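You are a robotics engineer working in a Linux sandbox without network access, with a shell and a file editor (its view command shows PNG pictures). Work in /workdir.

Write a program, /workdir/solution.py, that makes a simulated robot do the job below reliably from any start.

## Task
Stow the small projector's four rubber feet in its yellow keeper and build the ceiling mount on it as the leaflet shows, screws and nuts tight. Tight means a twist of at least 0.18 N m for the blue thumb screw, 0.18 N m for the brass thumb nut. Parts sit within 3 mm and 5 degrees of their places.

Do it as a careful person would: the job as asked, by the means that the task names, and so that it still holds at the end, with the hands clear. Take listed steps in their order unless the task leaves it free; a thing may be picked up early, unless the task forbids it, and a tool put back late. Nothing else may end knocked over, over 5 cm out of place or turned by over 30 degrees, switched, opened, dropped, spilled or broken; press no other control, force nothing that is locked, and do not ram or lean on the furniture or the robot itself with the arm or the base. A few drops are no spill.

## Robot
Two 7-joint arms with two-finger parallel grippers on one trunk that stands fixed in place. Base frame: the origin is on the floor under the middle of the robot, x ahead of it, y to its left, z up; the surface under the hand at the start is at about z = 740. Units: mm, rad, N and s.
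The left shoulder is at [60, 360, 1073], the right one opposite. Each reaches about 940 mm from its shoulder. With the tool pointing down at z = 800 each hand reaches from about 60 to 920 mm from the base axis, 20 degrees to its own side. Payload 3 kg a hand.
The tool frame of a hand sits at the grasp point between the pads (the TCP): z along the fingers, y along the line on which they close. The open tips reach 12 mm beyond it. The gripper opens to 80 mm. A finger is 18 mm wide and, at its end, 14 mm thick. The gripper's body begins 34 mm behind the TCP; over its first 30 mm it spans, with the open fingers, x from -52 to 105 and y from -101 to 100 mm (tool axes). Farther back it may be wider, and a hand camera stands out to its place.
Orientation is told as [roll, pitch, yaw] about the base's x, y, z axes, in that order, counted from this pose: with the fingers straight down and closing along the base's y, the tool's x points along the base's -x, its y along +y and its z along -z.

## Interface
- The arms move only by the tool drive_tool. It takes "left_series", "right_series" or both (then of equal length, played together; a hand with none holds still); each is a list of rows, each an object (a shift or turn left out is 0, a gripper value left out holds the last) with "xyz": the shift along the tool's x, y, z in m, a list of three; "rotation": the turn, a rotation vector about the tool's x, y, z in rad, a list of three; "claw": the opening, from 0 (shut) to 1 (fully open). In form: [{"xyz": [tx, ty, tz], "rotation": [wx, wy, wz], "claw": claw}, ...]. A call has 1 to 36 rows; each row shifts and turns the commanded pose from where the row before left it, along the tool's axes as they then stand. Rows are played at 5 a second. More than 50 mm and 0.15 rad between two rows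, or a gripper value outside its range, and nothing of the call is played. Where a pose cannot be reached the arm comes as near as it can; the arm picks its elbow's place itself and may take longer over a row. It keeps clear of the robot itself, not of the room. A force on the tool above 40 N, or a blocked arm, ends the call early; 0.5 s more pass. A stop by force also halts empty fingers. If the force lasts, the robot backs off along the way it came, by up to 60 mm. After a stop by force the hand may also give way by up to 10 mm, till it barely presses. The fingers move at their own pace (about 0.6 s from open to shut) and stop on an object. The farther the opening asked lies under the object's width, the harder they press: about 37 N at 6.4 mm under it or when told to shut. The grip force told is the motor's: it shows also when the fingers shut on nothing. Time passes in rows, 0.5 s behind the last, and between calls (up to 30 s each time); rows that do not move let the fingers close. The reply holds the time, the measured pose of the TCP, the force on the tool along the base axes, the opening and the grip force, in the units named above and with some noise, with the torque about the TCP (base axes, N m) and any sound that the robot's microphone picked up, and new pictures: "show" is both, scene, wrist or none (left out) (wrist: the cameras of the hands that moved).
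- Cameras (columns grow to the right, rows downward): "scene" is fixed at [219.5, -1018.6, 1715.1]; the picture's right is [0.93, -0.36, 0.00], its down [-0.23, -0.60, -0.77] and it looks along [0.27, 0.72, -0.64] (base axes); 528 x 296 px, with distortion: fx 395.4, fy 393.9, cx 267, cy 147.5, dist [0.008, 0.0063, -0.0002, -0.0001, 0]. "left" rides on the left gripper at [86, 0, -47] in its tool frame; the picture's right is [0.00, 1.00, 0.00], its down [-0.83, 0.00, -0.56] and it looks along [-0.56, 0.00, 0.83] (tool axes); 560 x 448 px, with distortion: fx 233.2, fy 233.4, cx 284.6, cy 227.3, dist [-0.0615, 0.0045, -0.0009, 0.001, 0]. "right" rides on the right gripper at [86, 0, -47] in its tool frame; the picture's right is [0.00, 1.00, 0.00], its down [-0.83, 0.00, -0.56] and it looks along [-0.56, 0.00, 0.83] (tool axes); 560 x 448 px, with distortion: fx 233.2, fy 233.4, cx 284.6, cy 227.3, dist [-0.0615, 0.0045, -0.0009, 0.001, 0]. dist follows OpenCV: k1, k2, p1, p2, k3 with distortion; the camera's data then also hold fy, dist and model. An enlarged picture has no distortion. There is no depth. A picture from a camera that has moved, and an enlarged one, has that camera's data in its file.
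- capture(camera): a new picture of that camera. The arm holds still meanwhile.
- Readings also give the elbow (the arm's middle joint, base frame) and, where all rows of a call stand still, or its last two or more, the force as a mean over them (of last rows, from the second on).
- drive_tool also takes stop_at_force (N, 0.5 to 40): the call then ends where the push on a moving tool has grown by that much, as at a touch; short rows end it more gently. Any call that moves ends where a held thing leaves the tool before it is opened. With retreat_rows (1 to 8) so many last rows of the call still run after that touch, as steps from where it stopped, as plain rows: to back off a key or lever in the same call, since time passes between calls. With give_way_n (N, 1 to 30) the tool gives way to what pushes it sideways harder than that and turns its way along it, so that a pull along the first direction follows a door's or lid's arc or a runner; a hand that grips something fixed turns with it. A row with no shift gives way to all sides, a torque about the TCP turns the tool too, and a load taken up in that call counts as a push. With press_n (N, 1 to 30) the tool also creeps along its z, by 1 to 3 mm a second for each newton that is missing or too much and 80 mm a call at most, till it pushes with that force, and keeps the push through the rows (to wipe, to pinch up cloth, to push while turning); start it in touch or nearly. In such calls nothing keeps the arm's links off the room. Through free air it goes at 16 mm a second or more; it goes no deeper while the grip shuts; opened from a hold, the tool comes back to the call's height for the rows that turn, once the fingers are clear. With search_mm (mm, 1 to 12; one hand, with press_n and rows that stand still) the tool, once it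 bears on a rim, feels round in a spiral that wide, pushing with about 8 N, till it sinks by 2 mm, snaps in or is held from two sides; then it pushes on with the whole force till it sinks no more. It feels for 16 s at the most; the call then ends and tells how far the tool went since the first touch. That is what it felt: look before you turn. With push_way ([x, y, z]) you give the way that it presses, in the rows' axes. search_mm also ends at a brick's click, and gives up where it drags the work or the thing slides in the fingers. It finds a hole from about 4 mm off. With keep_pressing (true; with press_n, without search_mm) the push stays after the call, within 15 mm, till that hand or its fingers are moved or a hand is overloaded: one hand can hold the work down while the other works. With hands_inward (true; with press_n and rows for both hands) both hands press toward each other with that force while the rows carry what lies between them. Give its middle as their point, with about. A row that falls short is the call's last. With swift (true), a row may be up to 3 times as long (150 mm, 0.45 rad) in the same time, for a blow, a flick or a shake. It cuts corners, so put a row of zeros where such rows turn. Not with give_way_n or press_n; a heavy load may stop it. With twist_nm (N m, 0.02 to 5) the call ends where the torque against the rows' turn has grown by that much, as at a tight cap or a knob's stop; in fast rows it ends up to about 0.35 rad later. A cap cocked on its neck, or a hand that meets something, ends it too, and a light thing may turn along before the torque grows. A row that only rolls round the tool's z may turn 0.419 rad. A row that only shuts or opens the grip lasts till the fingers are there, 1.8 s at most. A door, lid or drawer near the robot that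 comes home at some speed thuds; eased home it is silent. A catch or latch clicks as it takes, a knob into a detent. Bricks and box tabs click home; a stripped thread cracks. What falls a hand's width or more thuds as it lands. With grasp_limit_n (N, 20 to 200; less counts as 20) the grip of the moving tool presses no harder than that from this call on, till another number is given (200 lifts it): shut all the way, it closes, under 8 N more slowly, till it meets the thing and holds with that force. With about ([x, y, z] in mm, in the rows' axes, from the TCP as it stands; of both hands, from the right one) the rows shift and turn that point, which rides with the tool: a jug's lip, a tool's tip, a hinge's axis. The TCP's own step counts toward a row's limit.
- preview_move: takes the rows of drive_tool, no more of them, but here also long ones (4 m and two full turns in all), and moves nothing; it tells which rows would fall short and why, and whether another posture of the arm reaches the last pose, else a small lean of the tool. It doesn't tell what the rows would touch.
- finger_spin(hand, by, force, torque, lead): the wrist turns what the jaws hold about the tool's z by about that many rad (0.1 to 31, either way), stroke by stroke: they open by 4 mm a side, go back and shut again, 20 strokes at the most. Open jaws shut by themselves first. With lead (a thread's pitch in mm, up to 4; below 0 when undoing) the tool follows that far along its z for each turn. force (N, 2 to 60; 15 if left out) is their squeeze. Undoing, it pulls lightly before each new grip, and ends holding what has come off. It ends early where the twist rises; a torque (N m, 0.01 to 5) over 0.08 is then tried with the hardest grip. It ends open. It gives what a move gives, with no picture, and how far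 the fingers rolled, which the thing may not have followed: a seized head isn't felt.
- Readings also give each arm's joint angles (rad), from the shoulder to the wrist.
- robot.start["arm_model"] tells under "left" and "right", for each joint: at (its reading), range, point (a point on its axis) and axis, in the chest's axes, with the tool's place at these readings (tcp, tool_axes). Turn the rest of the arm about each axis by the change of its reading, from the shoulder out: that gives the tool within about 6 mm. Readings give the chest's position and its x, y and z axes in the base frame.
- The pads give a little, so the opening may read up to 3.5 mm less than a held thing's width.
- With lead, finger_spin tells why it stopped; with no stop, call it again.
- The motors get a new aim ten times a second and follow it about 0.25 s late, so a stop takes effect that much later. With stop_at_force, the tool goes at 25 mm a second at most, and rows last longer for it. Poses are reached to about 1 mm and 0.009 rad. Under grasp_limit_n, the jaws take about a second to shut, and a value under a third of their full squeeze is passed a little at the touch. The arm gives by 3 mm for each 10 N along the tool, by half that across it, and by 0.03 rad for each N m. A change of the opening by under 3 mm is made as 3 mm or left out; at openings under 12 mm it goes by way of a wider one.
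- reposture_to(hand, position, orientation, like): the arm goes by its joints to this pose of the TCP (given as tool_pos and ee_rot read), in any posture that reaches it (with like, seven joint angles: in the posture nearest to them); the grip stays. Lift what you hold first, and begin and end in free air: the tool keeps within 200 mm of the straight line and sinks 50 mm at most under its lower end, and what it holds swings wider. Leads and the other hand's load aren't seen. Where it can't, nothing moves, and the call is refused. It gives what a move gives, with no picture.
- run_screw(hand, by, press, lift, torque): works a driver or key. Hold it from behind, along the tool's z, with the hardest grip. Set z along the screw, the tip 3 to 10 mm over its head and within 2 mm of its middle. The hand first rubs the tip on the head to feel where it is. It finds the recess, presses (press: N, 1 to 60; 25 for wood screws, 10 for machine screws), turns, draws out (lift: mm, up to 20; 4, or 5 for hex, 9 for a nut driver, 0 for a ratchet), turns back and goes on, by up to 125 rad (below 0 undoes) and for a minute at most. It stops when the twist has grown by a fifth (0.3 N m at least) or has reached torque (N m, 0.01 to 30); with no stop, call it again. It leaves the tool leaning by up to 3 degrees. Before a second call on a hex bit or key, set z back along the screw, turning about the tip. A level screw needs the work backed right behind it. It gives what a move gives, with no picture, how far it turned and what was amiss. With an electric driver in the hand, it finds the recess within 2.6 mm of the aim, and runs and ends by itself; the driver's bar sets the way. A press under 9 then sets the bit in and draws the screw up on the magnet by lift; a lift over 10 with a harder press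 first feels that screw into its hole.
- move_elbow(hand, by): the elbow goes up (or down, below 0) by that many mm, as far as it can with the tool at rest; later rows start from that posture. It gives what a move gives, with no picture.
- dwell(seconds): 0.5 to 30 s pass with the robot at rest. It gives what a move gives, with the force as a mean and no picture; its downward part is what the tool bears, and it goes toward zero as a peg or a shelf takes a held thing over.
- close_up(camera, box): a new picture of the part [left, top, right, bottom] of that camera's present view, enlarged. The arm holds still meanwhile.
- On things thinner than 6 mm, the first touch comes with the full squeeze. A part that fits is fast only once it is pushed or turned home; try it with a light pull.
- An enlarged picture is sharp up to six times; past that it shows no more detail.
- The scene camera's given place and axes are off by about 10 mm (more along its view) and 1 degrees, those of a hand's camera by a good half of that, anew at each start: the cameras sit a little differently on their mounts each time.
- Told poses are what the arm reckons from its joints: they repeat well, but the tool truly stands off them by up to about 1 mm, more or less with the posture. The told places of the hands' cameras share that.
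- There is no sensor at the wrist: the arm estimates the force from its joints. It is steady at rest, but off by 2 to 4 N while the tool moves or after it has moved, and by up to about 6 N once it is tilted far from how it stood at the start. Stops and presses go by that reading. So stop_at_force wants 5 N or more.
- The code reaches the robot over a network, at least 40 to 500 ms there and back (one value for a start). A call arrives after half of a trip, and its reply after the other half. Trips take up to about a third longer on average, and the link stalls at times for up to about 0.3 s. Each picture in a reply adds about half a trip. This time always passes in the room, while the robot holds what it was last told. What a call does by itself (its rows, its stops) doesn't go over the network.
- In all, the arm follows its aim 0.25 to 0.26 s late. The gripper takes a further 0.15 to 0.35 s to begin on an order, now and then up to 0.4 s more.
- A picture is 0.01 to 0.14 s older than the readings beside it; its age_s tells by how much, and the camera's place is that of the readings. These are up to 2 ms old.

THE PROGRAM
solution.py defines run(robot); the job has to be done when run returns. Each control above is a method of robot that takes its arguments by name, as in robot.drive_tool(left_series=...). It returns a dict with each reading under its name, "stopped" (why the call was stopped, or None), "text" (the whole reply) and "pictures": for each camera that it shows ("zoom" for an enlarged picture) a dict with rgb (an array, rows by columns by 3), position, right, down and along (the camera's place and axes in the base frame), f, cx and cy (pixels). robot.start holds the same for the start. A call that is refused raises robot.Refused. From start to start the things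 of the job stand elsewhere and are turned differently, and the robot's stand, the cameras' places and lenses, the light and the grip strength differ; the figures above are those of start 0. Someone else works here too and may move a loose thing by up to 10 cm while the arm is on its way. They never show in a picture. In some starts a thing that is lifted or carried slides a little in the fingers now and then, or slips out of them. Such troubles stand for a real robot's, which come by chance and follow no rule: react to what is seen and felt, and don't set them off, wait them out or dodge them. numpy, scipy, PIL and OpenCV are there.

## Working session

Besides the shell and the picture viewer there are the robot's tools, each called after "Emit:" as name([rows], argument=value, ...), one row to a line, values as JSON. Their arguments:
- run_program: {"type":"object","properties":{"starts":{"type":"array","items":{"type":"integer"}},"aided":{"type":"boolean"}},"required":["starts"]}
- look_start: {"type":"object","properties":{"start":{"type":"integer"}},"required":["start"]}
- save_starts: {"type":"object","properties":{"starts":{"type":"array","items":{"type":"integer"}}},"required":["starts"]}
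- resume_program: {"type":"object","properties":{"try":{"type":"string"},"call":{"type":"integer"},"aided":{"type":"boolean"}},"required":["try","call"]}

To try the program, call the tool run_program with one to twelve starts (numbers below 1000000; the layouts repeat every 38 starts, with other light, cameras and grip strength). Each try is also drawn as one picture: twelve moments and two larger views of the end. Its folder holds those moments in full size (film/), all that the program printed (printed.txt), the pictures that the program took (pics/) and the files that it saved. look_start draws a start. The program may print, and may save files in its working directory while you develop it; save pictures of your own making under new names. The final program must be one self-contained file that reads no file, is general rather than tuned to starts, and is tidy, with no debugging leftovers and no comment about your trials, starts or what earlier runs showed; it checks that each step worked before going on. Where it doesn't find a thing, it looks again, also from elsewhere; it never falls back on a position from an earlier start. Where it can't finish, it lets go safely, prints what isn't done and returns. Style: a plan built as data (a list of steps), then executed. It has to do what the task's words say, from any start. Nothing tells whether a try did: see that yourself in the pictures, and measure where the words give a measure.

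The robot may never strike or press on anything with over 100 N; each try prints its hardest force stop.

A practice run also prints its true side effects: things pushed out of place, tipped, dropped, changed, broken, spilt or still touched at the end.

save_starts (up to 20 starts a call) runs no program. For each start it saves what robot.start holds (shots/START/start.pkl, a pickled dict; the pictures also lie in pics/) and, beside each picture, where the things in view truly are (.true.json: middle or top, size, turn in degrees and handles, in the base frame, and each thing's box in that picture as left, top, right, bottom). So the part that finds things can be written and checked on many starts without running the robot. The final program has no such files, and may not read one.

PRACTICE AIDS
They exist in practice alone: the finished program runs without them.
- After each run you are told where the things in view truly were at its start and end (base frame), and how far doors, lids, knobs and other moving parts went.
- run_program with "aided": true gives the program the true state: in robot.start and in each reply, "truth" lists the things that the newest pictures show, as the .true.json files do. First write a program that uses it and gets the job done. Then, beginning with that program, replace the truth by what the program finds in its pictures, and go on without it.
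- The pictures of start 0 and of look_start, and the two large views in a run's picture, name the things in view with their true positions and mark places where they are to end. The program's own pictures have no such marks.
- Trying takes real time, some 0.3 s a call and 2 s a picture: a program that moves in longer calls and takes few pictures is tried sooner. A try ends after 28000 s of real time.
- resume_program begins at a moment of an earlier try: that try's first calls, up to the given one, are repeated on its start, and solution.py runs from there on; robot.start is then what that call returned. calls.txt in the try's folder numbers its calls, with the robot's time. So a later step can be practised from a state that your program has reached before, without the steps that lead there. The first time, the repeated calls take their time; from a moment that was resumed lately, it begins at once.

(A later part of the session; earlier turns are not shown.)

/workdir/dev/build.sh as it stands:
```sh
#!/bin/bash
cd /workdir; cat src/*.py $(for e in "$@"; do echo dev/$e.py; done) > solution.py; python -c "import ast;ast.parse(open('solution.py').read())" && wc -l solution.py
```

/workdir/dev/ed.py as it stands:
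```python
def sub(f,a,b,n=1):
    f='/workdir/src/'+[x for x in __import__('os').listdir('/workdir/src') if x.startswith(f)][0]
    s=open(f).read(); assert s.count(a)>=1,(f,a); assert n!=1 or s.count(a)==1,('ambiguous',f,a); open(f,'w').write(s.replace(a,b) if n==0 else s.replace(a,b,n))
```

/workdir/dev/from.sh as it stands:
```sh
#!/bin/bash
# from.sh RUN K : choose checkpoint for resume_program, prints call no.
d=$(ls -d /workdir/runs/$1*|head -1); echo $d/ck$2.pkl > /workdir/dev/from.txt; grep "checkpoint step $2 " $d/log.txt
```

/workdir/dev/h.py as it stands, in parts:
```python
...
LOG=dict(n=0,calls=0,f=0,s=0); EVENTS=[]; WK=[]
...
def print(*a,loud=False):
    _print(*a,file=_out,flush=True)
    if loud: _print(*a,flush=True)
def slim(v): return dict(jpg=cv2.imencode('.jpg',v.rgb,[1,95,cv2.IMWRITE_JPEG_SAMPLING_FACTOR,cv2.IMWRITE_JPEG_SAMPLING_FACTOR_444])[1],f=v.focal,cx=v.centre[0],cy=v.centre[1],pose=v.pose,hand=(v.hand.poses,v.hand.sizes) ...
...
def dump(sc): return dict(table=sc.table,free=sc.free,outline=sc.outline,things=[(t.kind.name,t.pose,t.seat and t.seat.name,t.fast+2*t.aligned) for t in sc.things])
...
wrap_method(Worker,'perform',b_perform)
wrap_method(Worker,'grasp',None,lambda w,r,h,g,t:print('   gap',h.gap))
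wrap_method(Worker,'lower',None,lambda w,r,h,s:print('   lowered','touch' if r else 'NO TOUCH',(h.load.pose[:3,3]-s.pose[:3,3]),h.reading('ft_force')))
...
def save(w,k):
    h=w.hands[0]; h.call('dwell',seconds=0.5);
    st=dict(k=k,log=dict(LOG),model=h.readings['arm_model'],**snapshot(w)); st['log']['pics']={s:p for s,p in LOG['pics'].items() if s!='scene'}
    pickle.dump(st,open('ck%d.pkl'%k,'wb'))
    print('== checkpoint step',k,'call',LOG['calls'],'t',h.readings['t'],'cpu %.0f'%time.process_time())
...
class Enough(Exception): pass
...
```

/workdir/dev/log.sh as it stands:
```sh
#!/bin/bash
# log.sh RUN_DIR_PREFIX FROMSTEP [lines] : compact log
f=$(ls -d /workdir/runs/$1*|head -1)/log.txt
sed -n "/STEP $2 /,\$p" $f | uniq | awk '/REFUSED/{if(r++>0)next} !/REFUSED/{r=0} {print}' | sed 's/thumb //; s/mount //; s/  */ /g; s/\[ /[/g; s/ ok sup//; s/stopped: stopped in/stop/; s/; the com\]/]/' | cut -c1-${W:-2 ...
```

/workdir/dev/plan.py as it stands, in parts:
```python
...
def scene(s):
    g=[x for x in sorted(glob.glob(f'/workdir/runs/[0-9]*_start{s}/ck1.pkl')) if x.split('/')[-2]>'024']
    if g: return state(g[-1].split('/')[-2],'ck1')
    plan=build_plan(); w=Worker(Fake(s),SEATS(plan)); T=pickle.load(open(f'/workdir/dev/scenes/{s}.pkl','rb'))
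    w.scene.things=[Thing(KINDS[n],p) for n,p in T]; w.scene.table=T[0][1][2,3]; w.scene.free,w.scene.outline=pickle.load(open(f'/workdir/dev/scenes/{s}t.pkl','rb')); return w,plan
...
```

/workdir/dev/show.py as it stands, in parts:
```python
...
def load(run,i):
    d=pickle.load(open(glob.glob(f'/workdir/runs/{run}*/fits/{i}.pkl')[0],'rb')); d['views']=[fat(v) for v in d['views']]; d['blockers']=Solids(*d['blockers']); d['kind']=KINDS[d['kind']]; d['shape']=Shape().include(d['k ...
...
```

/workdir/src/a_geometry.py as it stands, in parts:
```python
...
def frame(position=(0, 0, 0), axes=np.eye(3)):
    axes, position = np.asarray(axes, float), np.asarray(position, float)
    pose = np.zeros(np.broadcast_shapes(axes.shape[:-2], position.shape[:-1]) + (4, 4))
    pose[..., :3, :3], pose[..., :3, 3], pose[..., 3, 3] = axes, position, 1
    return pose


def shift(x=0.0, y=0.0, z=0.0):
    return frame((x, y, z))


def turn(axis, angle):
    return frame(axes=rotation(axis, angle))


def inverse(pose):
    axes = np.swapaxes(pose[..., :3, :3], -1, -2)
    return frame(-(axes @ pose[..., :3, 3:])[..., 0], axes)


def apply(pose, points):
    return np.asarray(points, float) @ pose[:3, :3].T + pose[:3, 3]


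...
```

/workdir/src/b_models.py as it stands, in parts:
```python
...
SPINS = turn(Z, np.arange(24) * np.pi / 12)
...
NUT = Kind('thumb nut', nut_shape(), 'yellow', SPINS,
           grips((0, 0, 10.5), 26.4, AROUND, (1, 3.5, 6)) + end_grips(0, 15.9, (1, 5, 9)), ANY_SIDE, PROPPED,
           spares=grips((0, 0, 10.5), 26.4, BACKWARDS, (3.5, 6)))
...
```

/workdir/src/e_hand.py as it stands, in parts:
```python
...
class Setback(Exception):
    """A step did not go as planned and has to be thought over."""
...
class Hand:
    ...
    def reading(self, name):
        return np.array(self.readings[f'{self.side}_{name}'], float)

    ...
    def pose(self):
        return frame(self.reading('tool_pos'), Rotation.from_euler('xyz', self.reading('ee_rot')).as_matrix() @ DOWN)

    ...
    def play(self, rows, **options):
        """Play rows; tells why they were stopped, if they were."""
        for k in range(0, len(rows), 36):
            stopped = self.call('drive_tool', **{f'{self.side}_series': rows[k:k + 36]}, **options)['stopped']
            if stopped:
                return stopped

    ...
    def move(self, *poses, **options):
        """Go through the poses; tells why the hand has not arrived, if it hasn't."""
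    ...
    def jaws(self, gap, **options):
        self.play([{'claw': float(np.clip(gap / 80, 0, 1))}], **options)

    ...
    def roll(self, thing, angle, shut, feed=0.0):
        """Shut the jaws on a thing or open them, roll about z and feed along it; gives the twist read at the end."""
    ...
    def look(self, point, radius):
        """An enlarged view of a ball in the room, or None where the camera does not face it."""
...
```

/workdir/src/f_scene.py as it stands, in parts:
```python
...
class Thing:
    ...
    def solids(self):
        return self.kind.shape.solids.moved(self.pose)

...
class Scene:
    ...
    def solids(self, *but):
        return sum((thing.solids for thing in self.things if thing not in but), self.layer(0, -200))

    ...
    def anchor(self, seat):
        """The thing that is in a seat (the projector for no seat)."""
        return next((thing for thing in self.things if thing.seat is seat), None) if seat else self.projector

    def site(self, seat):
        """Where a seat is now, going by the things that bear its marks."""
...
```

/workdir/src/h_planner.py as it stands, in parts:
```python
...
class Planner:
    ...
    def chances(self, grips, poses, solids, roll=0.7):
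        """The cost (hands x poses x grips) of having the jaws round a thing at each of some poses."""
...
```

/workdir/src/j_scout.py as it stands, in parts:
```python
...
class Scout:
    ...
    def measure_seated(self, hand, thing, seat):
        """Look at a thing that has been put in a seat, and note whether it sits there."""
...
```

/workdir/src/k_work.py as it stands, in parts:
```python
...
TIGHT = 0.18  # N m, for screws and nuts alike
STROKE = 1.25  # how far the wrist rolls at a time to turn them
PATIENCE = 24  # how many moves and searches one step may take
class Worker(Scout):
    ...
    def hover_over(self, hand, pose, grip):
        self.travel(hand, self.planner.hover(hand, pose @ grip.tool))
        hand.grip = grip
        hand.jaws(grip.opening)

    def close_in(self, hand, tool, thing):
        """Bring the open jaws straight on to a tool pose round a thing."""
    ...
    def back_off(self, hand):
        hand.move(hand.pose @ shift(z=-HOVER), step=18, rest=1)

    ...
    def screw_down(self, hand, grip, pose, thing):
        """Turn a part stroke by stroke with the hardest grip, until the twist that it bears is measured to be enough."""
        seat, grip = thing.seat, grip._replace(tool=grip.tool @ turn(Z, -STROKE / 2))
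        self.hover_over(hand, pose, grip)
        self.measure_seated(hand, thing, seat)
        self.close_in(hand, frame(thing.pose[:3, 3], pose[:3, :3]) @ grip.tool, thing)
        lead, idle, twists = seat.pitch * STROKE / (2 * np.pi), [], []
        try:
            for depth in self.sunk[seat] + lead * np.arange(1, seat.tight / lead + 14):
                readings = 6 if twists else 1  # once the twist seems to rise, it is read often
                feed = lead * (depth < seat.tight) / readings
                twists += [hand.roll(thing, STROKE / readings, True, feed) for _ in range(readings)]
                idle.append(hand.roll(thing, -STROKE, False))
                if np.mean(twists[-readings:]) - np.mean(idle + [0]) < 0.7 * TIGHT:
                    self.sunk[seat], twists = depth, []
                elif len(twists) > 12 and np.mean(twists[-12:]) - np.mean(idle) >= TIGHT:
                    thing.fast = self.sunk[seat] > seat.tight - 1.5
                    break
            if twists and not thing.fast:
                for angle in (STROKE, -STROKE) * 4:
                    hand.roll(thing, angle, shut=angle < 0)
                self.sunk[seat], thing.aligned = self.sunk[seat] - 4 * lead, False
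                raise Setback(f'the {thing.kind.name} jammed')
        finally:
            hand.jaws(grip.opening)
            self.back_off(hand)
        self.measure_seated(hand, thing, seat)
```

```bash
cd /workdir; python -c "
from PIL import Image
ims=[Image.open('runs/036_start2/pics/%d_zoom.png'%k) for k in (1158,1160,1163)]
W=sum(i.width for i in ims); m=Image.new('RGB',(W,ims[0].height)); x=0
for i in ims: m.paste(i,(x,0)); x+=i.width
m.save('m1.png'); print(m.size)"; cat runs/036_start2/pics/1163_zoom.json | head -30; tail -8 runs/036_start2/calls.txt | cut -c1-200; grep -n "nut_shape" -A8 src/b_models.py | head -24
```

```text
(1680, 445)
{"position": [721.6, -106.6, 913.4], "right": [-0.8124, -0.5831, 0.0026], "down": [-0.4809, 0.6725, 0.5626], "along": [-0.3298, 0.4557, -0.8268], "f": 1352.9, "cx": 340.8, "cy": -295.0, "age_s": 0.045}1093 1452.8 s reposture_to
1094 1453.7 s drive_tool
1095 1453.9 s close_up
1096 1454.2 s close_up
1097 1454.9 s close_up
1098 1457.5 s drive_tool
1099 1459.4 s drive_tool
1100 1459.6 s close_up
49:def nut_shape():
50-    return Shape(1.0).lathe([(3, 1), (3, 0), (7.2, 0), (7.2, 5.4), (13.05, 5.4), (12.55, 15.9), (3, 15.9), (3, 15)])
51-
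52-
53-def pin_shape():
54-    return Shape(1.0).lathe([(0, -46), (1.7, -46), (3.55, -42), (3.55, 0), (9, 0), (9, 3), (7.45, 7), (7.45, 22),
55-                             (9, 26), (9, 29), (8, 30), (0, 30)])
56-
57-
--
234:NUT = Kind('thumb nut', nut_shape(), 'yellow', SPINS,
235-           grips((0, 0, 10.5), 26.4, AROUND, (1, 3.5, 6)) + end_grips(0, 15.9, (1, 5, 9)), ANY_SIDE, PROPPED,
236-           spares=grips((0, 0, 10.5), 26.4, BACKWARDS, (3.5, 6)))
237-PIN = Kind('locking pin', pin_shape(), 'red', SPINS, grips((0, 0, 15), 16.0, AROUND, (0, 3, 6)),
238-           ((Y, 82.6),), ((Y, 90),), (0, 30), grips((0, 0, -15), 7.1, AROUND, (4, 7), 0.5))
239-ARM = Kind('mount arm', arm_shape(), 'white', FIXED,
240-           grips((0, 0, 9), 5.9, [0], [1.5], about=SPINS) + grips((0, 0, 12.5), 5.9, [-20, 20], cost=0.3, about=SPINS[::2])
241-           + grips((0, 0, 13.8), 5.9, [-40, 40], cost=0.8, about=SPINS[::2]),
242-           ((Y, 18.6),), ((Y, 0), (X, 10), (X, -10)), (-3, 0))
```

View /workdir/m1.png

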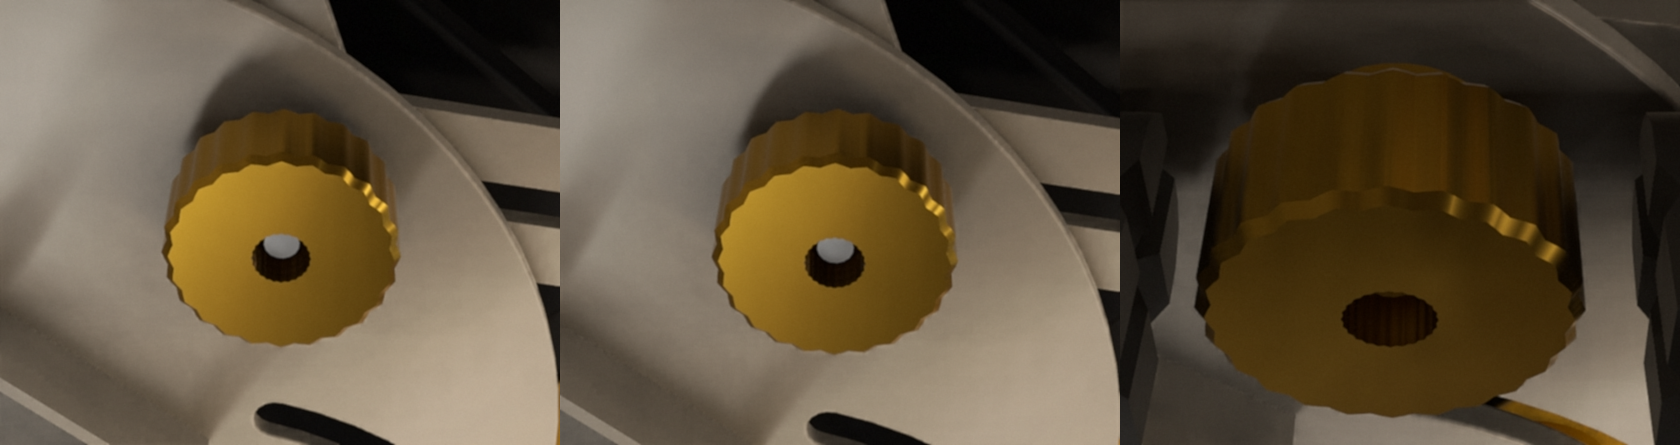

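```bash
cd /workdir; cat > dev/x5.py <<'E'
def HOOK(w,k,plan):
    if LOG.get('x'): return
    LOG['x']=1; thing=w.scene.anchor(plan[32].seat); G=[g for g in NUT.grips if g.square]; poses=frame(w.scene.site(thing.seat).pose[:3,3])@SPINS
    def P(*a): print('X',*a,loud=True)
    SN=[]
    h=w.hands[1]; c=w.planner.chances(G,poses,w.scene.solids(thing)); c=np.max([np.roll(c,k,1) for k in range(-3,4)],0)[1]; v,g=np.unravel_index(c.argmin(),c.shape)
    grip=G[0]; w.hover_over(h,poses[v],grip); w.measure_seated(h,thing,thing.seat)
    T0=frame(thing.pose[:3,3],poses[v][:3,:3])@grip.tool; w.close_in(h,T0,thing)
    tq=lambda:-h.reading('ft_torque')@h.pose[:3,2]
    def snap(tag,*d):
        h.move(T0,rest=1); SN.append((tag,d,slim(h.look(thing.middle,15)),thing.pose)); pickle.dump(SN,open('snaps.pkl','wb'))
    def stroke(a,n=1,T=T0,ph=0,reads=0,**o):
        h.move(T@turn(Z,ph),step=3); h.jaws(0); gf=h.reading('grip_force'); gap=h.gap
        h.play([{'rotation':[0,0,a/n]}]*n,**o); r=[tq()]
        for i in range(reads): h.play([{'rotation':[0,0,.003]}]); r.append(tq())
        h.aim=h.pose; h.jaws(grip.opening); return float(gf),gap,r
    snap('start'); P([t['name'] for t in h.readings.get('truth',[])])
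    def test(name,count=5,**k):
        for i in range(count): snap(name,*stroke(.23,ph=-.3+.11*i,**k))
    test('base',6)
    for i in range(6): snap('undo',*stroke(-.22))
    for i in range(9):
        d=stroke(.18,reads=11); idle=[]
        for j in range(5): h.play([{'rotation':[0,0,.003]}]); idle.append(tq())
        snap('ramp',*d,idle); P('ramp',d[0],d[1],'%.3f idle %.3f'%(np.mean(d[2]),np.mean(idle)))
    test('base',6); test('slow',n=12); test('swift',swift=True); test('deep',T=T0@shift(z=1.5)); test('back3.5',T=T0@shift(z=-2.5)); test('back6',T=T0@shift(z=-5)); test('back9',T=T0@shift(z=-8))
    test('xoff3',T=T0@shift(x=3),about=[-3,0,0]); test('xoff6',T=T0@shift(x=6),about=[-6,0,0])
    test('tiltx',T=T0@shift(z=-2)@turn(X,.06))
    for i in range(3): snap('long',*stroke(1.25,n=3,ph=-.62))
    h.move(T0); w.back_off(h)
    raise Enough()
E
bash dev/from.sh 035_start2 33; bash dev/build.sh h x5
```

```text
== checkpoint step 33 call 1091 t 1450.7 cpu 79
2688 solution.py
```

Emit:
resume_program(try="035_start2", call=1091, aided=true)

```text
start 2: the program ran to its end; ended at 2062 s after 608 calls; force stops 0; side effects: none; picture: runs/037_start2/film.png
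truly, at the start (base frame, mm): small projector middle [668.0, 21.0, 787.0], turned -94.0 degrees; rubber foot middle [614.0, 125.0, 838.0], turned -94.0 degrees; rubber foot middle [758.0, 114.0, 838.0], turned -94.0 degrees; rubber foot middle [600.0, -75.0, 838.0], turned -94.0 degrees; rubber foot middle [744.0, -85.0, 838.0], turned -94.0 degrees; white spacer middle [441.0, -194.0, 749.0], turned -45.0 degrees; white spacer middle [591.0, -364.0, 749.0], turned 92.0 degrees; white spacer middle [506.0, 104.0, 749.0], turned -54.0 degrees; white spacer middle [724.0, -348.0, 749.0], turned 104.0 degrees; mount arm middle [550.0, 343.0, 754.0], turned -59.0 degrees; mount arm middle [577.0, 237.0, 764.0], turned -79.0 degrees; mount disc middle [777.0, -229.0, 764.0], turned -89.0 degrees; drop post middle [896.0, 359.0, 784.0], turned -69.0 degrees; red locking pin middle [551.0, -287.0, 764.0], turned -90.0 degrees; blue thumb screw middle [493.0, -139.0, 753.0], turned 71.0 degrees; blue thumb screw middle [456.0, -40.0, 753.0], turned -130.0 degrees
truly, at the end (base frame, mm): small projector middle [665.0, 19.0, 787.0], turned -96.0 degrees; rubber foot middle [600.0, 79.0, 831.0], turned -66.0 degrees; rubber foot middle [596.0, 44.0, 831.0], turned -80.0 degrees; rubber foot middle [592.0, 8.0, 831.0], turned -140.0 degrees; rubber foot middle [589.0, -28.0, 831.0], turned -126.0 degrees; white spacer middle [758.0, 110.0, 838.0], turned 28.0 degrees; white spacer middle [595.0, -75.0, 838.0], turned 138.0 degrees; white spacer middle [615.0, 125.0, 838.0], turned -80.0 degrees; white spacer middle [738.0, -90.0, 838.0], turned 142.0 degrees; mount arm middle [684.0, 96.0, 846.0], turned 85.0 degrees; mount arm middle [669.0, -61.0, 846.0], turned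 -96.0 degrees; mount disc middle [676.0, 19.0, 872.0], turned -96.0 degrees; drop post middle [896.0, 359.0, 784.0], turned -69.0 degrees; red locking pin middle [551.0, -287.0, 764.0], turned -90.0 degrees; blue thumb screw middle [615.0, 124.0, 846.0], turned 14.0 degrees; blue thumb screw middle [758.0, 110.0, 846.0], turned 13.0 degrees
X ['small projector', 'rubber foot', 'rubber foot', 'rubber foot', 'rubber foot', 'white spacer', 'white spacer', 'white spacer', 'mount arm', 'mount arm', 'mount disc', 'drop post', 'red locking pin', 'blue thumb screw', 'blue thumb screw', 'blue thumb screw']
X ramp 24.7 25.8 -0.014 idle -0.191
X ramp 24.8 25.8 0.266 idle -0.181
X ramp 25.0 25.8 0.032 idle -0.176
X ramp 25.2 26.1 0.104 idle 0.026
X ramp 25.2 26.1 0.201 idle -0.057
X ramp 24.7 26.1 0.182 idle -0.137
X ramp 25.1 26.1 0.145 idle -0.156
X ramp 25.4 26.1 0.161 idle -0.178
X ramp 25.6 26.1 0.177 idle -0.038
ENOUGH at 33 t 2062 cpu 5 |  (0 events)
```

```bash
cd /workdir; cat > dev/t.py <<'E'
exec(open('/workdir/dev/env.py').read())
import pickle,sys
np.set_printoptions(precision=2,suppress=True,linewidth=170)
SN=pickle.load(open(sys.argv[1],'rb'))
from scipy.ndimage import map_coordinates
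def ring(s,pose,r,z=15.9):
    im=cv2.imdecode(s['jpg'],1).astype(float); a=np.linspace(0,2*np.pi,720,endpoint=False)
    p=pose[:3,3]+np.c_[r*np.cos(a),r*np.sin(a),np.full(720,z)]; l=apply(inverse(s['pose']),p); uv=l[:,:2]/l[:,2:]*s['f']+[s['cx'],s['cy']]
    return a,np.array([map_coordinates(im[...,c],uv.T[::-1],order=1) for c in range(3)]).T
last=None;tot=0
for tag,d,s,pose in SN:
    C=0
    for r in np.arange(12.2,13.3,.1):
        a,v=ring(s,pose,r); g=np.log(v[:,0]+8); g=g-np.convolve(np.r_[g[-15:],g,g[:14]],np.ones(30)/30,'valid')
        C=C+np.array([(g*np.exp(-1j*n*a)).mean() for n in range(18,31)])
    if last is None: print(np.abs(C)*100); N=18+np.abs(C).argmax(); print(N)
    ph=np.angle(C[N-18]); dd=0 if last is None else np.degrees((ph-last)/N); per=360/N
    dd=(dd+per-1.0)%per-per+1.0 if tag=='undo' else (dd+1.0)%per-1.0; tot+=dd; last=ph
    print('%-8s %6.1f %6.1f  amp %.2f'%(tag,dd,tot,abs(C[N-18])), *( [d[0],d[1],np.array(d[2])]+[np.array(x) for x in d[3:]] if d else []))
E
python dev/t.py runs/037_start2/snaps.pkl
```

```text
[28.27 34.59  6.77 12.26 18.6   9.17  7.58  2.21 15.41 22.64 29.48 26.02 14.62]
19
start       0.0    0.0  amp 0.35
base        0.4    0.4  amp 0.45 24.4 26.4 [-0.07]
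base        0.3    0.8  amp 0.49 24.9 26.4 [-0.09]
base        1.0    1.7  amp 0.45 25.2 26.1 [0.2]
base       -0.2    1.5  amp 0.47 25.1 25.8 [0.05]
base        2.7    4.2  amp 0.16 24.7 26.1 [0.22]
base        1.0    5.2  amp 0.19 25.3 26.4 [0.03]
undo       -2.0    3.2  amp 0.24 25.0 25.8 [-0.21]
undo        0.0    3.2  amp 0.19 25.1 26.1 [-0.2]
undo       -0.6    2.6  amp 0.24 24.8 25.8 [-0.12]
undo        0.4    2.9  amp 0.18 25.0 25.8 [-0.32]
undo        0.5    3.5  amp 0.19 25.0 25.8 [-0.12]
undo        1.0    4.4  amp 0.15 25.1 25.8 [-0.2]
ramp       17.9   22.3  amp 0.18 24.7 25.8 [ 0.03 -0.03 -0.09  0.07  0.01 -0.06 -0.05 -0.09 -0.01  0.05 -0.    0.01] [-0.22 -0.22 -0.17 -0.17 -0.17]
ramp        0.6   23.0  amp 0.21 24.8 25.8 [0.21 0.36 0.37 0.15 0.37 0.21 0.3  0.24 0.24 0.32 0.17 0.25] [-0.12 -0.12 -0.23 -0.22 -0.22]
ramp        0.8   23.8  amp 0.19 25.0 25.8 [ 0.19 -0.03  0.01  0.01  0.08 -0.03  0.06  0.02  0.02 -0.03  0.08  0.  ] [-0.13 -0.13 -0.21 -0.2  -0.21]
ramp        1.7   25.5  amp 0.21 25.2 26.1 [ 0.22  0.15  0.04  0.12  0.22  0.15  0.05  0.01  0.19 -0.03  0.03  0.1 ] [0.01 0.01 0.02 0.05 0.04]
ramp        1.8   27.2  amp 0.15 25.2 26.1 [0.24 0.25 0.01 0.23 0.19 0.11 0.34 0.21 0.22 0.17 0.22 0.23] [ 0.02  0.02 -0.11 -0.11 -0.11]
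ramp       -1.0   26.3  amp 0.23 24.7 26.1 [0.31 0.21 0.2  0.17 0.33 0.16 0.16 0.09 0.15 0.13 0.06 0.22] [-0.08 -0.08 -0.18 -0.17 -0.17]
ramp        2.1   28.4  amp 0.20 25.1 26.1 [ 0.23  0.08 -0.06  0.15  0.1   0.19  0.24  0.28  0.12  0.1   0.17  0.14] [-0.17 -0.16 -0.17 -0.14 -0.14]
ramp        1.6   30.0  amp 0.10 25.4 26.1 [ 0.15  0.24  0.03  0.22  0.17 -0.01  0.2   0.08  0.15  0.24  0.17  0.3 ] [-0.08 -0.19 -0.19 -0.19 -0.24]
ramp       17.7   47.7  amp 0.25 25.6 26.1 [0.15 0.01 0.25 0.15 0.13 0.16 0.27 0.21 0.32 0.24 0.09 0.15] [-0.02 -0.07 -0.06 -0.07  0.03]
base       -0.2   47.5  amp 0.34 25.3 26.1 [0.01]
base        0.7   48.3  amp 0.25 25.5 26.4 [0.16]
base        0.2   48.5  amp 0.33 24.9 26.4 [0.25]
base       -0.5   48.0  amp 0.32 25.0 26.1 [0.38]
base        1.2   49.2  amp 0.23 24.9 25.8 [-0.01]
base       -0.3   48.9  amp 0.25 25.3 26.1 [-0.01]
slow        1.8   50.7  amp 0.26 24.9 26.1 [0.22]
slow        1.0   51.7  amp 0.08 25.2 26.4 [-0.02]
slow       16.6   68.2  amp 0.24 25.0 26.4 [0.08]
slow        0.1   68.3  amp 0.27 24.9 26.4 [0.01]
slow        2.3   70.6  amp 0.23 24.8 25.8 [0.06]
swift      -0.5   70.1  amp 0.28 25.0 25.8 [0.09]
swift       0.5   70.7  amp 0.21 25.6 26.4 [0.04]
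swift       0.2   70.9  amp 0.23 25.0 26.4 [-0.29]
swift      17.2   88.2  amp 0.08 25.4 26.4 [0.39]
swift       0.9   89.1  amp 0.25 24.8 25.8 [0.09]
deep        1.0   90.1  amp 0.19 24.7 25.8 [0.07]
deep       17.8  107.9  amp 0.24 25.2 26.4 [0.18]
deep        1.3  109.2  amp 0.18 25.1 26.4 [-0.02]
deep        0.8  110.1  amp 0.23 24.7 26.4 [0.28]
deep       17.9  127.9  amp 0.23 25.2 25.8 [0.23]
back3.5     2.3  130.2  amp 0.16 25.2 25.8 [0.08]
back3.5     0.0  130.3  amp 0.17 25.2 26.1 [0.31]
back3.5    17.6  147.8  amp 0.20 25.0 26.4 [-0.01]
back3.5     4.0  151.8  amp 0.09 24.6 26.4 [0.09]
back3.5    15.4  167.2  amp 0.19 25.3 25.8 [0.15]
back6       2.1  169.3  amp 0.16 25.0 25.8 [-0.04]
back6      15.9  185.2  amp 0.15 24.7 26.1 [-0.01]
back6       0.6  185.8  amp 0.17 25.1 26.4 [-0.16]
back6      -0.1  185.6  amp 0.18 24.7 26.1 [0.3]
back6       1.5  187.1  amp 0.14 25.1 25.8 [0.21]
back9       0.4  187.6  amp 0.14 24.6 25.5 [0.18]
back9      16.8  204.4  amp 0.21 25.4 25.8 [0.13]
back9       4.7  209.1  amp 0.09 25.1 26.1 [0.05]
back9      15.4  224.5  amp 0.20 25.3 26.1 [0.21]
back9       0.4  224.9  amp 0.05 24.8 25.5 [0.07]
xoff3      -0.0  224.8  amp 0.15 24.4 25.8 [0.3]
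xoff3      -0.6  224.3  amp 0.19 25.1 26.1 [0.16]
xoff3       2.0  226.2  amp 0.10 25.2 26.4 [-0.01]
xoff3       1.0  227.3  amp 0.13 25.3 26.4 [0.31]
xoff3       0.1  227.4  amp 0.10 24.9 26.1 [0.34]
xoff6       0.3  227.6  amp 0.10 25.0 25.8 [0.33]
xoff6       0.4  228.1  amp 0.11 24.9 26.1 [0.12]
xoff6      -0.2  227.9  amp 0.10 25.3 26.4 [0.05]
xoff6      -0.1  227.8  amp 0.12 24.8 26.4 [0.31]
xoff6      -0.8  227.0  amp 0.14 25.3 26.1 [0.12]
tiltx       3.7  230.7  amp 0.08 24.6 25.8 [0.27]
tiltx      14.6  245.4  amp 0.14 24.8 26.1 [-0.05]
tiltx      15.0  260.4  amp 0.34 24.9 26.4 [-0.08]
tiltx      -0.3  260.1  amp 0.36 24.9 26.4 [0.23]
tiltx      -0.5  259.5  amp 0.06 24.7 26.1 [0.29]
long        1.9  261.4  amp 0.30 25.5 26.4 [0.1]
long        2.4  263.8  amp 0.04 24.9 26.4 [0.15]
long        5.2  269.0  amp 0.05 25.2 26.4 [-0.09]
```

```bash
cd /workdir; cat > dev/t.py <<'E'
exec(open('/workdir/dev/env.py').read())
import pickle,sys
SN=pickle.load(open(sys.argv[1],'rb'))
from scipy.ndimage import map_coordinates
rows=[]
for tag,d,s,pose in SN:
    im=cv2.imdecode(s['jpg'],1); c=inverse(s['pose']); toward=np.arctan2(*(s['pose'][:2,3]-pose[:2,3])[::-1])
    a=toward+np.linspace(-1.3,1.3,600); z=np.linspace(9,17,9)
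    p=pose[:3,3]+np.stack([12.7*np.cos(a)+0*z[:,None],12.7*np.sin(a)+0*z[:,None],z[:,None]+0*a],-1); l=apply(c,p.reshape(-1,3)); uv=(l[:,:2]/l[:,2:]*s['f']+[s['cx'],s['cy']]).reshape(9,600,2).astype('f4')
    r=cv2.remap(im,uv[...,0],uv[...,1],1); r=np.clip(r*2.0,0,255).astype('u1'); r=np.hstack([np.zeros((9,70,3),'u1'),r]); r=np.vstack([r,np.zeros((2,670,3),'u1')]); cv2.putText(r,tag,(0,9),0,.35,(255,255,255)); rows.append(r)
cv2.imwrite('m1.png',np.vstack(rows)[...,::-1]); cv2.imwrite('m2.png',np.hstack([cv2.imdecode(SN[k][2]['jpg'],1) for k in (0,6,30)])[...,::-1])
E
python dev/t.py runs/037_start2/snaps.pkl
```

```text
(no output)
```

View /workdir/m1.png

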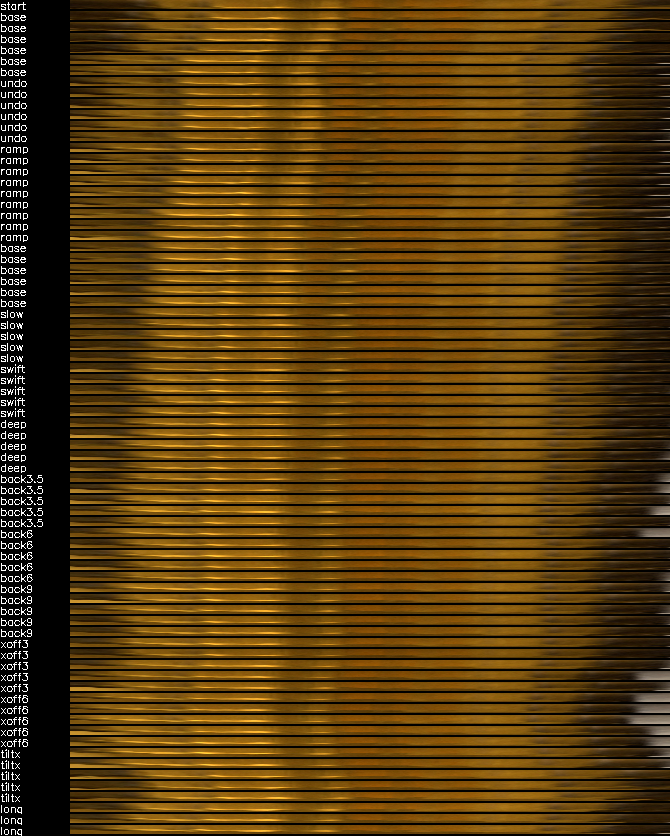

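```bash
cd /workdir
python - <<'E'
exec(open('/workdir/dev/ed.py').read())
sub('k','''        lead, idle, twists = seat.pitch * STROKE / (2 * np.pi), [], []
        try:
            for depth in self.sunk[seat] + lead * np.arange(1, seat.tight / lead + 14):''','''        lead, idle, twists = seat.pitch * STROKE / (2 * np.pi), [], []
        try:
            for depth in self.sunk[seat] + lead * np.arange(1, seat.tight / lead + 18):''')
sub('k','''                if np.mean(twists[-readings:]) - np.mean(idle + [0]) < 0.7 * TIGHT:
                    self.sunk[seat], twists = depth, []
                elif len(twists) > 12 and np.mean(twists[-12:]) - np.mean(idle) >= TIGHT:
                    thing.fast = self.sunk[seat] > seat.tight - 1.5
                    break
            if twists and not thing.fast:
''','''                twist = np.mean(twists[-18:]) - np.mean(idle + [0])
                if twist * PEAK < TIGHT:
                    self.sunk[seat], twists = depth, []
                elif len(twists) > (12 if twist > 1.3 * TIGHT else 42):
                    break
            else:
                raise Setback(f'the {thing.kind.name} does not get tight')
            thing.fast = self.sunk[seat] > seat.tight - 1.5
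            if not thing.fast:
''')
sub('k','''STROKE = 1.25''','''PEAK = 1.75  # how much their twist peaks over its mean as the jaws slip over the lobes of the rim
STROKE = 1.25''')
E
sed -i "s/print('   gap',h.gap))/print('   gap',h.gap,'grip',h.reading('grip_force')))/" dev/h.py
W=200 bash dev/log.sh 035_start7 10 60; cat dev/plan.py
```

```text
STEP 10 gather 
 PULL left [719.66 -21.58 739.66] -> [691.94 4.79 739.66] 4 deg cpu 63
 fit#37 measure_projector projector 0.78 n 548 d [0.36 0.05 0.11] rot 0.0
 gap 25.4
 fit#38 locate_projector projector 0.66 n 1478 d [1.51 0.72 -0.36] rot 1.4
 projector moved by 4.8
 PULL left [693.78 5.84 739.4 ] -> [680.07 20.4 739.4 ] 0 deg cpu 70
 fit#39 measure_projector projector 0.78 n 545 d [0.27 -0.08 0.26] rot 0.2
 gap 25.4
 fit#40 locate_projector projector 0.65/0.66 n 1475 d [-0.21 -0.62 -0.32] rot 0.7
 projector moved by 2.5
 transfer spacer right [882. -124. 750.] -> [405. -225. 739.] STOP lean [28, 28] w 16.7 SPARE cpu 76
 fit#41 sight spacer 0.91 n 154 d [-0.53 -0.53 0.11] rot 1.1
 SETBACK sb1 call 317: the spacer was not between the jaws as planned @ gather>pick>grasp
 fit#42 look_about disc 0.84 n 1311 d [-0.38 -0.41 0.56] rot 0.2
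 fit#43 look_about spacer 0.80 n 656 d [-0.12 -0.39 0.01] rot 0.5
 find#12 spacer x1 4v 1s 0.77(936,-202,749 0°)
 PULL right [680.11 19.84 739.35] -> [670.81 2.13 739.35] 0 deg cpu 81
 fit#44 measure_projector projector 0.76 n 533 d [-0.26 0.5 0.54] rot 0.2
 gap 25.4
 fit#45 locate_projector projector 0.63 n 1506 d [-0.08 -1.12 -0.49] rot 0.6
 projector moved by 2.3
 transfer spacer right [878. -72. 750.] -> [405. -225. 739.] STOP lean [25, 25] w 16.7 SPARE cpu 85
 fit#46 sight spacer 0.92 n 157 d [-0.2 0.01 0.14] rot 0.3
 gap 14.6
 fit#47 measure_hold spacer 0.86 n 116 d [0.23 0.09 -0.03] rot 0.7
 fit#48 measure_hold spacer 0.87 n 116 d [-0.08 -0.05 0.11] rot 0.1
 lowered touch [0.02 -0.13 0.97] [-1.2 0.8 2.1]
 fit#49 sight spacer 0.92 n 157 d [0.24 0.01 0.17] rot 0.6
== checkpoint step 11 call 378 t 534.6 cpu 87
STEP 11 place spacer 1 in its socket
 sits False out -81.19 aside 201.90 angle 0.8
 transfer spacer right [700. -282. 757.] -> [755. -88. 828.] final lean [0, 0] w 16.7 cpu 88
 fit#50 sight spacer 0.87 n 173 d [-0.33 1.18 0.49] rot 1.0
 gap 15.5
 fit#51 measure_hold spacer 0.86 n 124 d [0. 0.04 0.79] rot 0.2
 fit#52 measure_projector projector 0.72 n 341 d [0.27 -0.51 0.96] rot 0.1
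 fit#53 measure_hold spacer 0.86 n 124 d [0.02 -0. 0.04] rot 0.1
 lowered NO TOUCH [0.48 0.19 -0.23] [-0.4 3.3 3.9]
 fit#54 measure_projector projector 0.75 n 147 d [-0.62 -0.14 -0.14] rot 0.2
 fit#55 measure_projector projector 0.56/0.71 n 249 d [0.55 0.86 -0.3 ] rot 0.3
 fit#56 measure_seated spacer 0.86 n 154 d [0.3 -0.84 0.02] rot 0.1
 sits True out 0.02 aside 0.89 angle 0.1
 fit#57 measure_seated spacer 0.86 n 154 d [0.3 -0.84 0. ] rot 0.0
== checkpoint step 12 call 401 t 561.2 cpu 88
STEP 12 place spacer 2 in its socket
 sits False out -88.54 aside 238.66 angle 0.7
 transfer spacer left [405. -225. 750.] -> [613. -107. 829.] final lean [0, 0] w 16.7 cpu 89
 fit#58 sight spacer 0.87 n 173 d [-0.45 -0.02 -0.09] rot 0.7
 gap 14.9
 fit#59 measure_hold spacer 0.87 n 119 d [0.01 -0.49 -0.1 ] rot 0.2
 fit#60 measure_projector projector 0.73 n 502 d [-0.43 -0.15 -0.18] rot 0.0
 fit#61 measure_hold spacer 0.81 n 120 d [0.06 -0.3 -0.17] rot 0.3
 lowered NO TOUCH [0.19 -0.01 0.07] [-0.7 -0.5 4. ]
 fit#62 measure_projector projector 0.73 n 321 d [-0.14 0.08 0.18] rot 0.1
 fit#63 measure_projector projector 0.73 n 409 d [-0.07 -0.27 -0.33] rot 0.0
 fit#64 measure_seated spacer 0.91 n 156 d [0.15 0.37 0.24] rot 0.2
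 sits True out 0.24 aside 0.40 angle 0.2
 fit#65 measure_seated spacer 0.90 n 156 d [0.17 0.25 0.02] rot 0.0
== checkpoint step 13 call 426 t 594.3 cpu 89
# offline planner test with perfect execution
exec(open('/workdir/dev/ck.py').read())
def scene(s):
    g=[x for x in sorted(glob.glob(f'/workdir/runs/[0-9]*_start{s}/ck1.pkl')) if x.split('/')[-2]>'024']
    if g: return state(g[-1].split('/')[-2],'ck1')
    plan=build_plan(); w=Worker(Fake(s),SEATS(plan)); T=pickle.load(open(f'/workdir/dev/scenes/{s}.pkl','rb'))
    w.scene.things=[Thing(KINDS[n],p) for n,p in T]; w.scene.table=T[0][1][2,3]; w.scene.free,w.scene.outline=pickle.load(open(f'/workdir/dev/scenes/{s}t.pkl','rb')); return w,plan
def topmap(w,size=.45,extra=()):
    im=np.full((int(800*size),int(1240*size),3),255,np.uint8); px=lambda p:np.round(np.c_[(620-p[:,1])*size,(1050-p[:,0])*size]).astype(np.int32)
    cv2.polylines(im,[px(w.scene.outline)],True,(150,150,150))
    col=dict(white=(0,160,0),dark=(0,0,0),blue=(255,0,0),yellow=(0,170,220),red=(0,0,255),grey=(130,130,130))
    for t in w.scene.things:
        for h in t.solids.hulls(): cv2.polylines(im,[cv2.convexHull(px(h))],True,col[t.kind.colour])
    for h in extra: cv2.polylines(im,[cv2.convexHull(px(h))],True,(255,0,255))
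    for y in(360,-360): cv2.circle(im,tuple(px(np.array([[60,y]]))[0].tolist()),int(795*size),(200,200,255))
    return im
def grid(ims,cols,out='/workdir/m1.png'):
    while len(ims)%cols: ims.append(ims[0]*0+255)
    cv2.imwrite(out,np.vstack([np.hstack(ims[i:i+cols]) for i in range(0,len(ims),cols)]))
def stuck(s):
    w,plan=scene(s); rebuild(w.scene,pickle.load(open(f'/workdir/dev/stuck{s}.pkl','rb')),plan); return w,plan
def label(im,t): cv2.putText(im,str(t),(5,18),0,.6,(0,0,0),2); return im
```

```bash
cd /workdir; W=200 bash dev/log.sh 035_start7 13 24; sed -n 315,319p runs/035_start7/calls.txt; ls runs/035_start7/pics | sed -n 1,3p; cat dev/ck.py; cat dev/show.py | head -30; grep -n "SETBACK" -B4 -A4 runs/035_start6/log.txt | cut -c1-220
```

```text
STEP 13 place spacer 3 in its socket
 sits False out -88.30 aside 182.90 angle 0.1
 transfer spacer right [537. -86. 750.] -> [405. -225. 739.] STOP lean [41, 41] w 16.7 SPARE cpu 96
 fit#66 sight spacer 0.93 n 159 d [-0.98 -0.03 0.07] rot 0.7
 gap 15.5
 fit#67 measure_hold spacer 0.86 n 144 d [0.36 -0.07 0.07] rot 1.2
 SETBACK sb2 call 436: the right arm finds no clear path @ place>travel>follow_path
 transfer spacer right [536. -86. 780.] -> [670. 1. 827.] STOP lean [41, 40] w 16.7 SPARE cpu 99
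 SETBACK sb3 call 437: the right arm finds no clear path @ place>travel>follow_path
 transfer spacer right [536. -86. 780.] -> [405. 30. 739.] STOP lean [41, 40] w 16.7 SPARE cpu 101
 SETBACK sb4 call 438: the right arm finds no clear path @ place>travel>follow_path
 transfer spacer right [536. -86. 780.] -> [315. -120. 739.] STOP lean [41, 40] w 16.7 SPARE cpu 103
 SETBACK sb5 call 439: the right arm finds no clear path @ place>travel>follow_path
 transfer spacer right [536. -86. 780.] -> [315. -210. 739.] STOP lean [41, 40] w 16.7 SPARE cpu 106
 SETBACK sb6 call 440: the right arm finds no clear path @ place>travel>follow_path
 transfer spacer right [536. -86. 780.] -> [655. 110. 819.] STOP lean [40, 40] w 16.7 SPARE cpu 108
 SETBACK sb7 call 441: the right arm finds no clear path @ place>travel>follow_path
 transfer spacer right [536. -86. 780.] -> [330. -30. 739.] STOP lean [40, 40] w 16.7 SPARE cpu 111
 SETBACK sb8 call 442: the right arm finds no clear path @ place>travel>follow_path
 transfer spacer right [536. -86. 780.] -> [685. -108. 819.] STOP lean [41, 40] w 16.7 SPARE cpu 113
 SETBACK sb9 call 443: the right arm finds no clear path @ place>travel>follow_path
 transfer spacer right [536. -86. 780.] -> [405. 30. 739.] STOP lean [41, 40] w 16.7 SPARE cpu 115
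 SETBACK sb10 call 444: the right arm finds no clear path @ place>travel>follow_path
 transfer spacer right [536. -86. 780.] -> [670. 1. 827.] STOP lean [41, 40] w 16.7 SPARE cpu 118
315 425.4 s drive_tool
316 426.7 s drive_tool
317 428.4 s drive_tool
318 430.3 s reposture_to
319 431.5 s dwell
000_left.json
000_left.png
000_right.json
SEATS=lambda plan:[s.seat for s in plan if s.action=='place']
# offline worker from a run's checkpoint: w,plan=state('016_start0','ck6')
exec(open('/workdir/dev/show.py').read().split("if __name__")[0])
class Fake:
    class Refused(Exception): pass
    def __init__(s,n): s.start=pickle.load(open(f'/workdir/shots/{n%38}/start.pkl','rb'))
def rebuild(sc,st,plan):
    sc.table,sc.free,sc.outline=st['table'],st['free'],st['outline']; sc.things=[]
    if sc.free.shape[1]==2: sc.free=np.c_[sc.free,np.full(len(sc.free),45)]
    for n,p,s,f in st['things']:
        t=Thing(KINDS[n],p); t.seat=next((x.seat for x in plan if x.seat and x.seat.name==s),None); t.fast=bool(f&1); t.aligned=f>1; sc.things.append(t)
def state(run,name):
    d=glob.glob(f'/workdir/runs/{run}*')[0]; st=pickle.load(open(f'{d}/{name}.pkl','rb')); plan=build_plan(); w=Worker(Fake(int(d.split('start')[-1])),SEATS(plan)); rebuild(w.scene,st,plan)
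    w.hands[0].readings.update(st.get('readings',{}))
    for h,m in zip(w.hands,st['mounts']): h.mount=m
    for h,l in zip(w.hands,st.get('loads',[])):
        if l: h.load=w.scene.things[l[0]]; h.grip=Grip(*l[1]); h.hold=l[2]
    w.planner.shunned=st.get('shunned',[])
    return w,plan
def finds(run,i):
    d=glob.glob(f'/workdir/runs/{run}*')[0]; f=pickle.load(open(f'{d}/finds/{i}.pkl','rb')); V=[]
    for x in pickle.load(open(f'{d}/finds/v{f["views"]}.pkl','rb')): v=fat(x); v.wood=x['wood']; V.append(v)
    sc=Scene(740); rebuild(sc,f['scene'],build_plan()); return KINDS[f['kind']],f['count'],V,sc,f['region'],f['found']
def things(w):
    for t in w.scene.things: print(' ',t.kind.name,t.middle,'tilt %d'%np.degrees(np.arccos(np.clip(t.pose[2,2],-1,1))),t.seat and t.seat.name or '')
# usage: show.py RUN ids... [c=cols s=scale] : overlays (green=new, magenta=old if o=1)
exec(open('/workdir/dev/env.py').read())
KINDS={k.name:k for k in globals().values() if isinstance(k,Kind)}
def fat(d): return View(dict(rgb=cv2.imdecode(d['jpg'],1),f=d['f'],cx=d['cx'],cy=d['cy']),d['pose'],Solids(*d['hand']))
def load(run,i):
    d=pickle.load(open(glob.glob(f'/workdir/runs/{run}*/fits/{i}.pkl')[0],'rb')); d['views']=[fat(v) for v in d['views']]; d['blockers']=Solids(*d['blockers']); d['kind']=KINDS[d['kind']]; d['shape']=Shape().include(d['kind'].shape); [d['shape'].include(KINDS[n].shape,T) for n,T in d.get('parts',[])]; return d
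if __name__=='__main__' and len(sys.argv)>2:
    o=dict(c=4,s=.7,o=0,g=.7,n=1); o.update({a[0]:float(a[2:]) for a in sys.argv[2:] if '=' in a}); I=[];L=[]
    for i in sys.argv[2:]:
        if '=' in i: continue
        d=load(sys.argv[1],i)
        for v in d['views'][:4]: I.append(draw(v,[(d['shape'],d['new'])]*int(o['n'])+[(d['shape'],d['old'])]*int(o['o']),d['blockers'],o['g'])); L.append(i)
    sheet(I,'/workdir/m1.png',int(o['c']),o['s'],labels=L)
119-  fit#45 locate_projector projector ok sup 0.66 n 1502 d [ 0.81  0.71 -0.76] rot 0.6
120-   projector moved by 2.6
121- transfer spacer left [815.  43. 750.] -> [405. 120. 740.] STOP lean [18, 17] w 16.7 SPARE cpu 57
122-  fit#46 sight spacer ok sup 0.90 n 172 d [-0.33 -0.3   0.06] rot 0.5
123: SETBACK sb1 call 319: the spacer was not between the jaws as planned @ gather>pick>grasp
124-  fit#47 look_about thumb screw ok sup 0.79 n 981 d [-0.17 -0.36 -0.16] rot 0.5
125-  fit#48 look_about spacer ok sup 0.80 n 685 d [-0.2  -0.37 -0.71] rot 0.2
126-  find#12 spacer x1 4v 1s 0.80(773,131,749 0°)
127- PULL right [632.97  23.96 739.49] -> [621.35   7.68 739.5 ] 0 deg cpu 61
--
327-  fit#155 measure_site spacer UNCLEAR sup 0.55 n 8 d [-0.09 -0.01 -0.  ] rot 0.0
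328-  fit#156 measure_seated thumb screw ok sup 0.85 n 116 d [-0.2  -0.75  0.73] rot 0.6
329-   sits True out 3.93 aside 0.77 angle 0.6
330-   strokes 21 -4/-10 -4/-12 -4/6 5/-4 0/-1 -8/-3 -3/-14 -8/-17 2/-7 -13/-1 -9/-12 -3/-9 -10/-19 -11/-4 -12/-15 -1/-10 2/-10 -11/-14 -2/-7 11/-5 *38/-4 [0.  0.3 0.4]
331: SETBACK sb2 call 741: the thumb screw could not be turned @ tighten>screw_down>roll
332-  fit#157 locate_projector projector ok sup 0.42/0.69 n 1024 d [ 4.21  4.73 -0.58] rot 3.6
333-   projector moved by 14.4
334-  fit#158 measure_projector projector ok sup 0.45/0.68 n 342 d [-2.24  2.95  0.96] rot 0.2
335-  fit#159 measure_site spacer UNCLEAR sup 0.00 n 0 d [0. 0. 0.] rot 0.0
```

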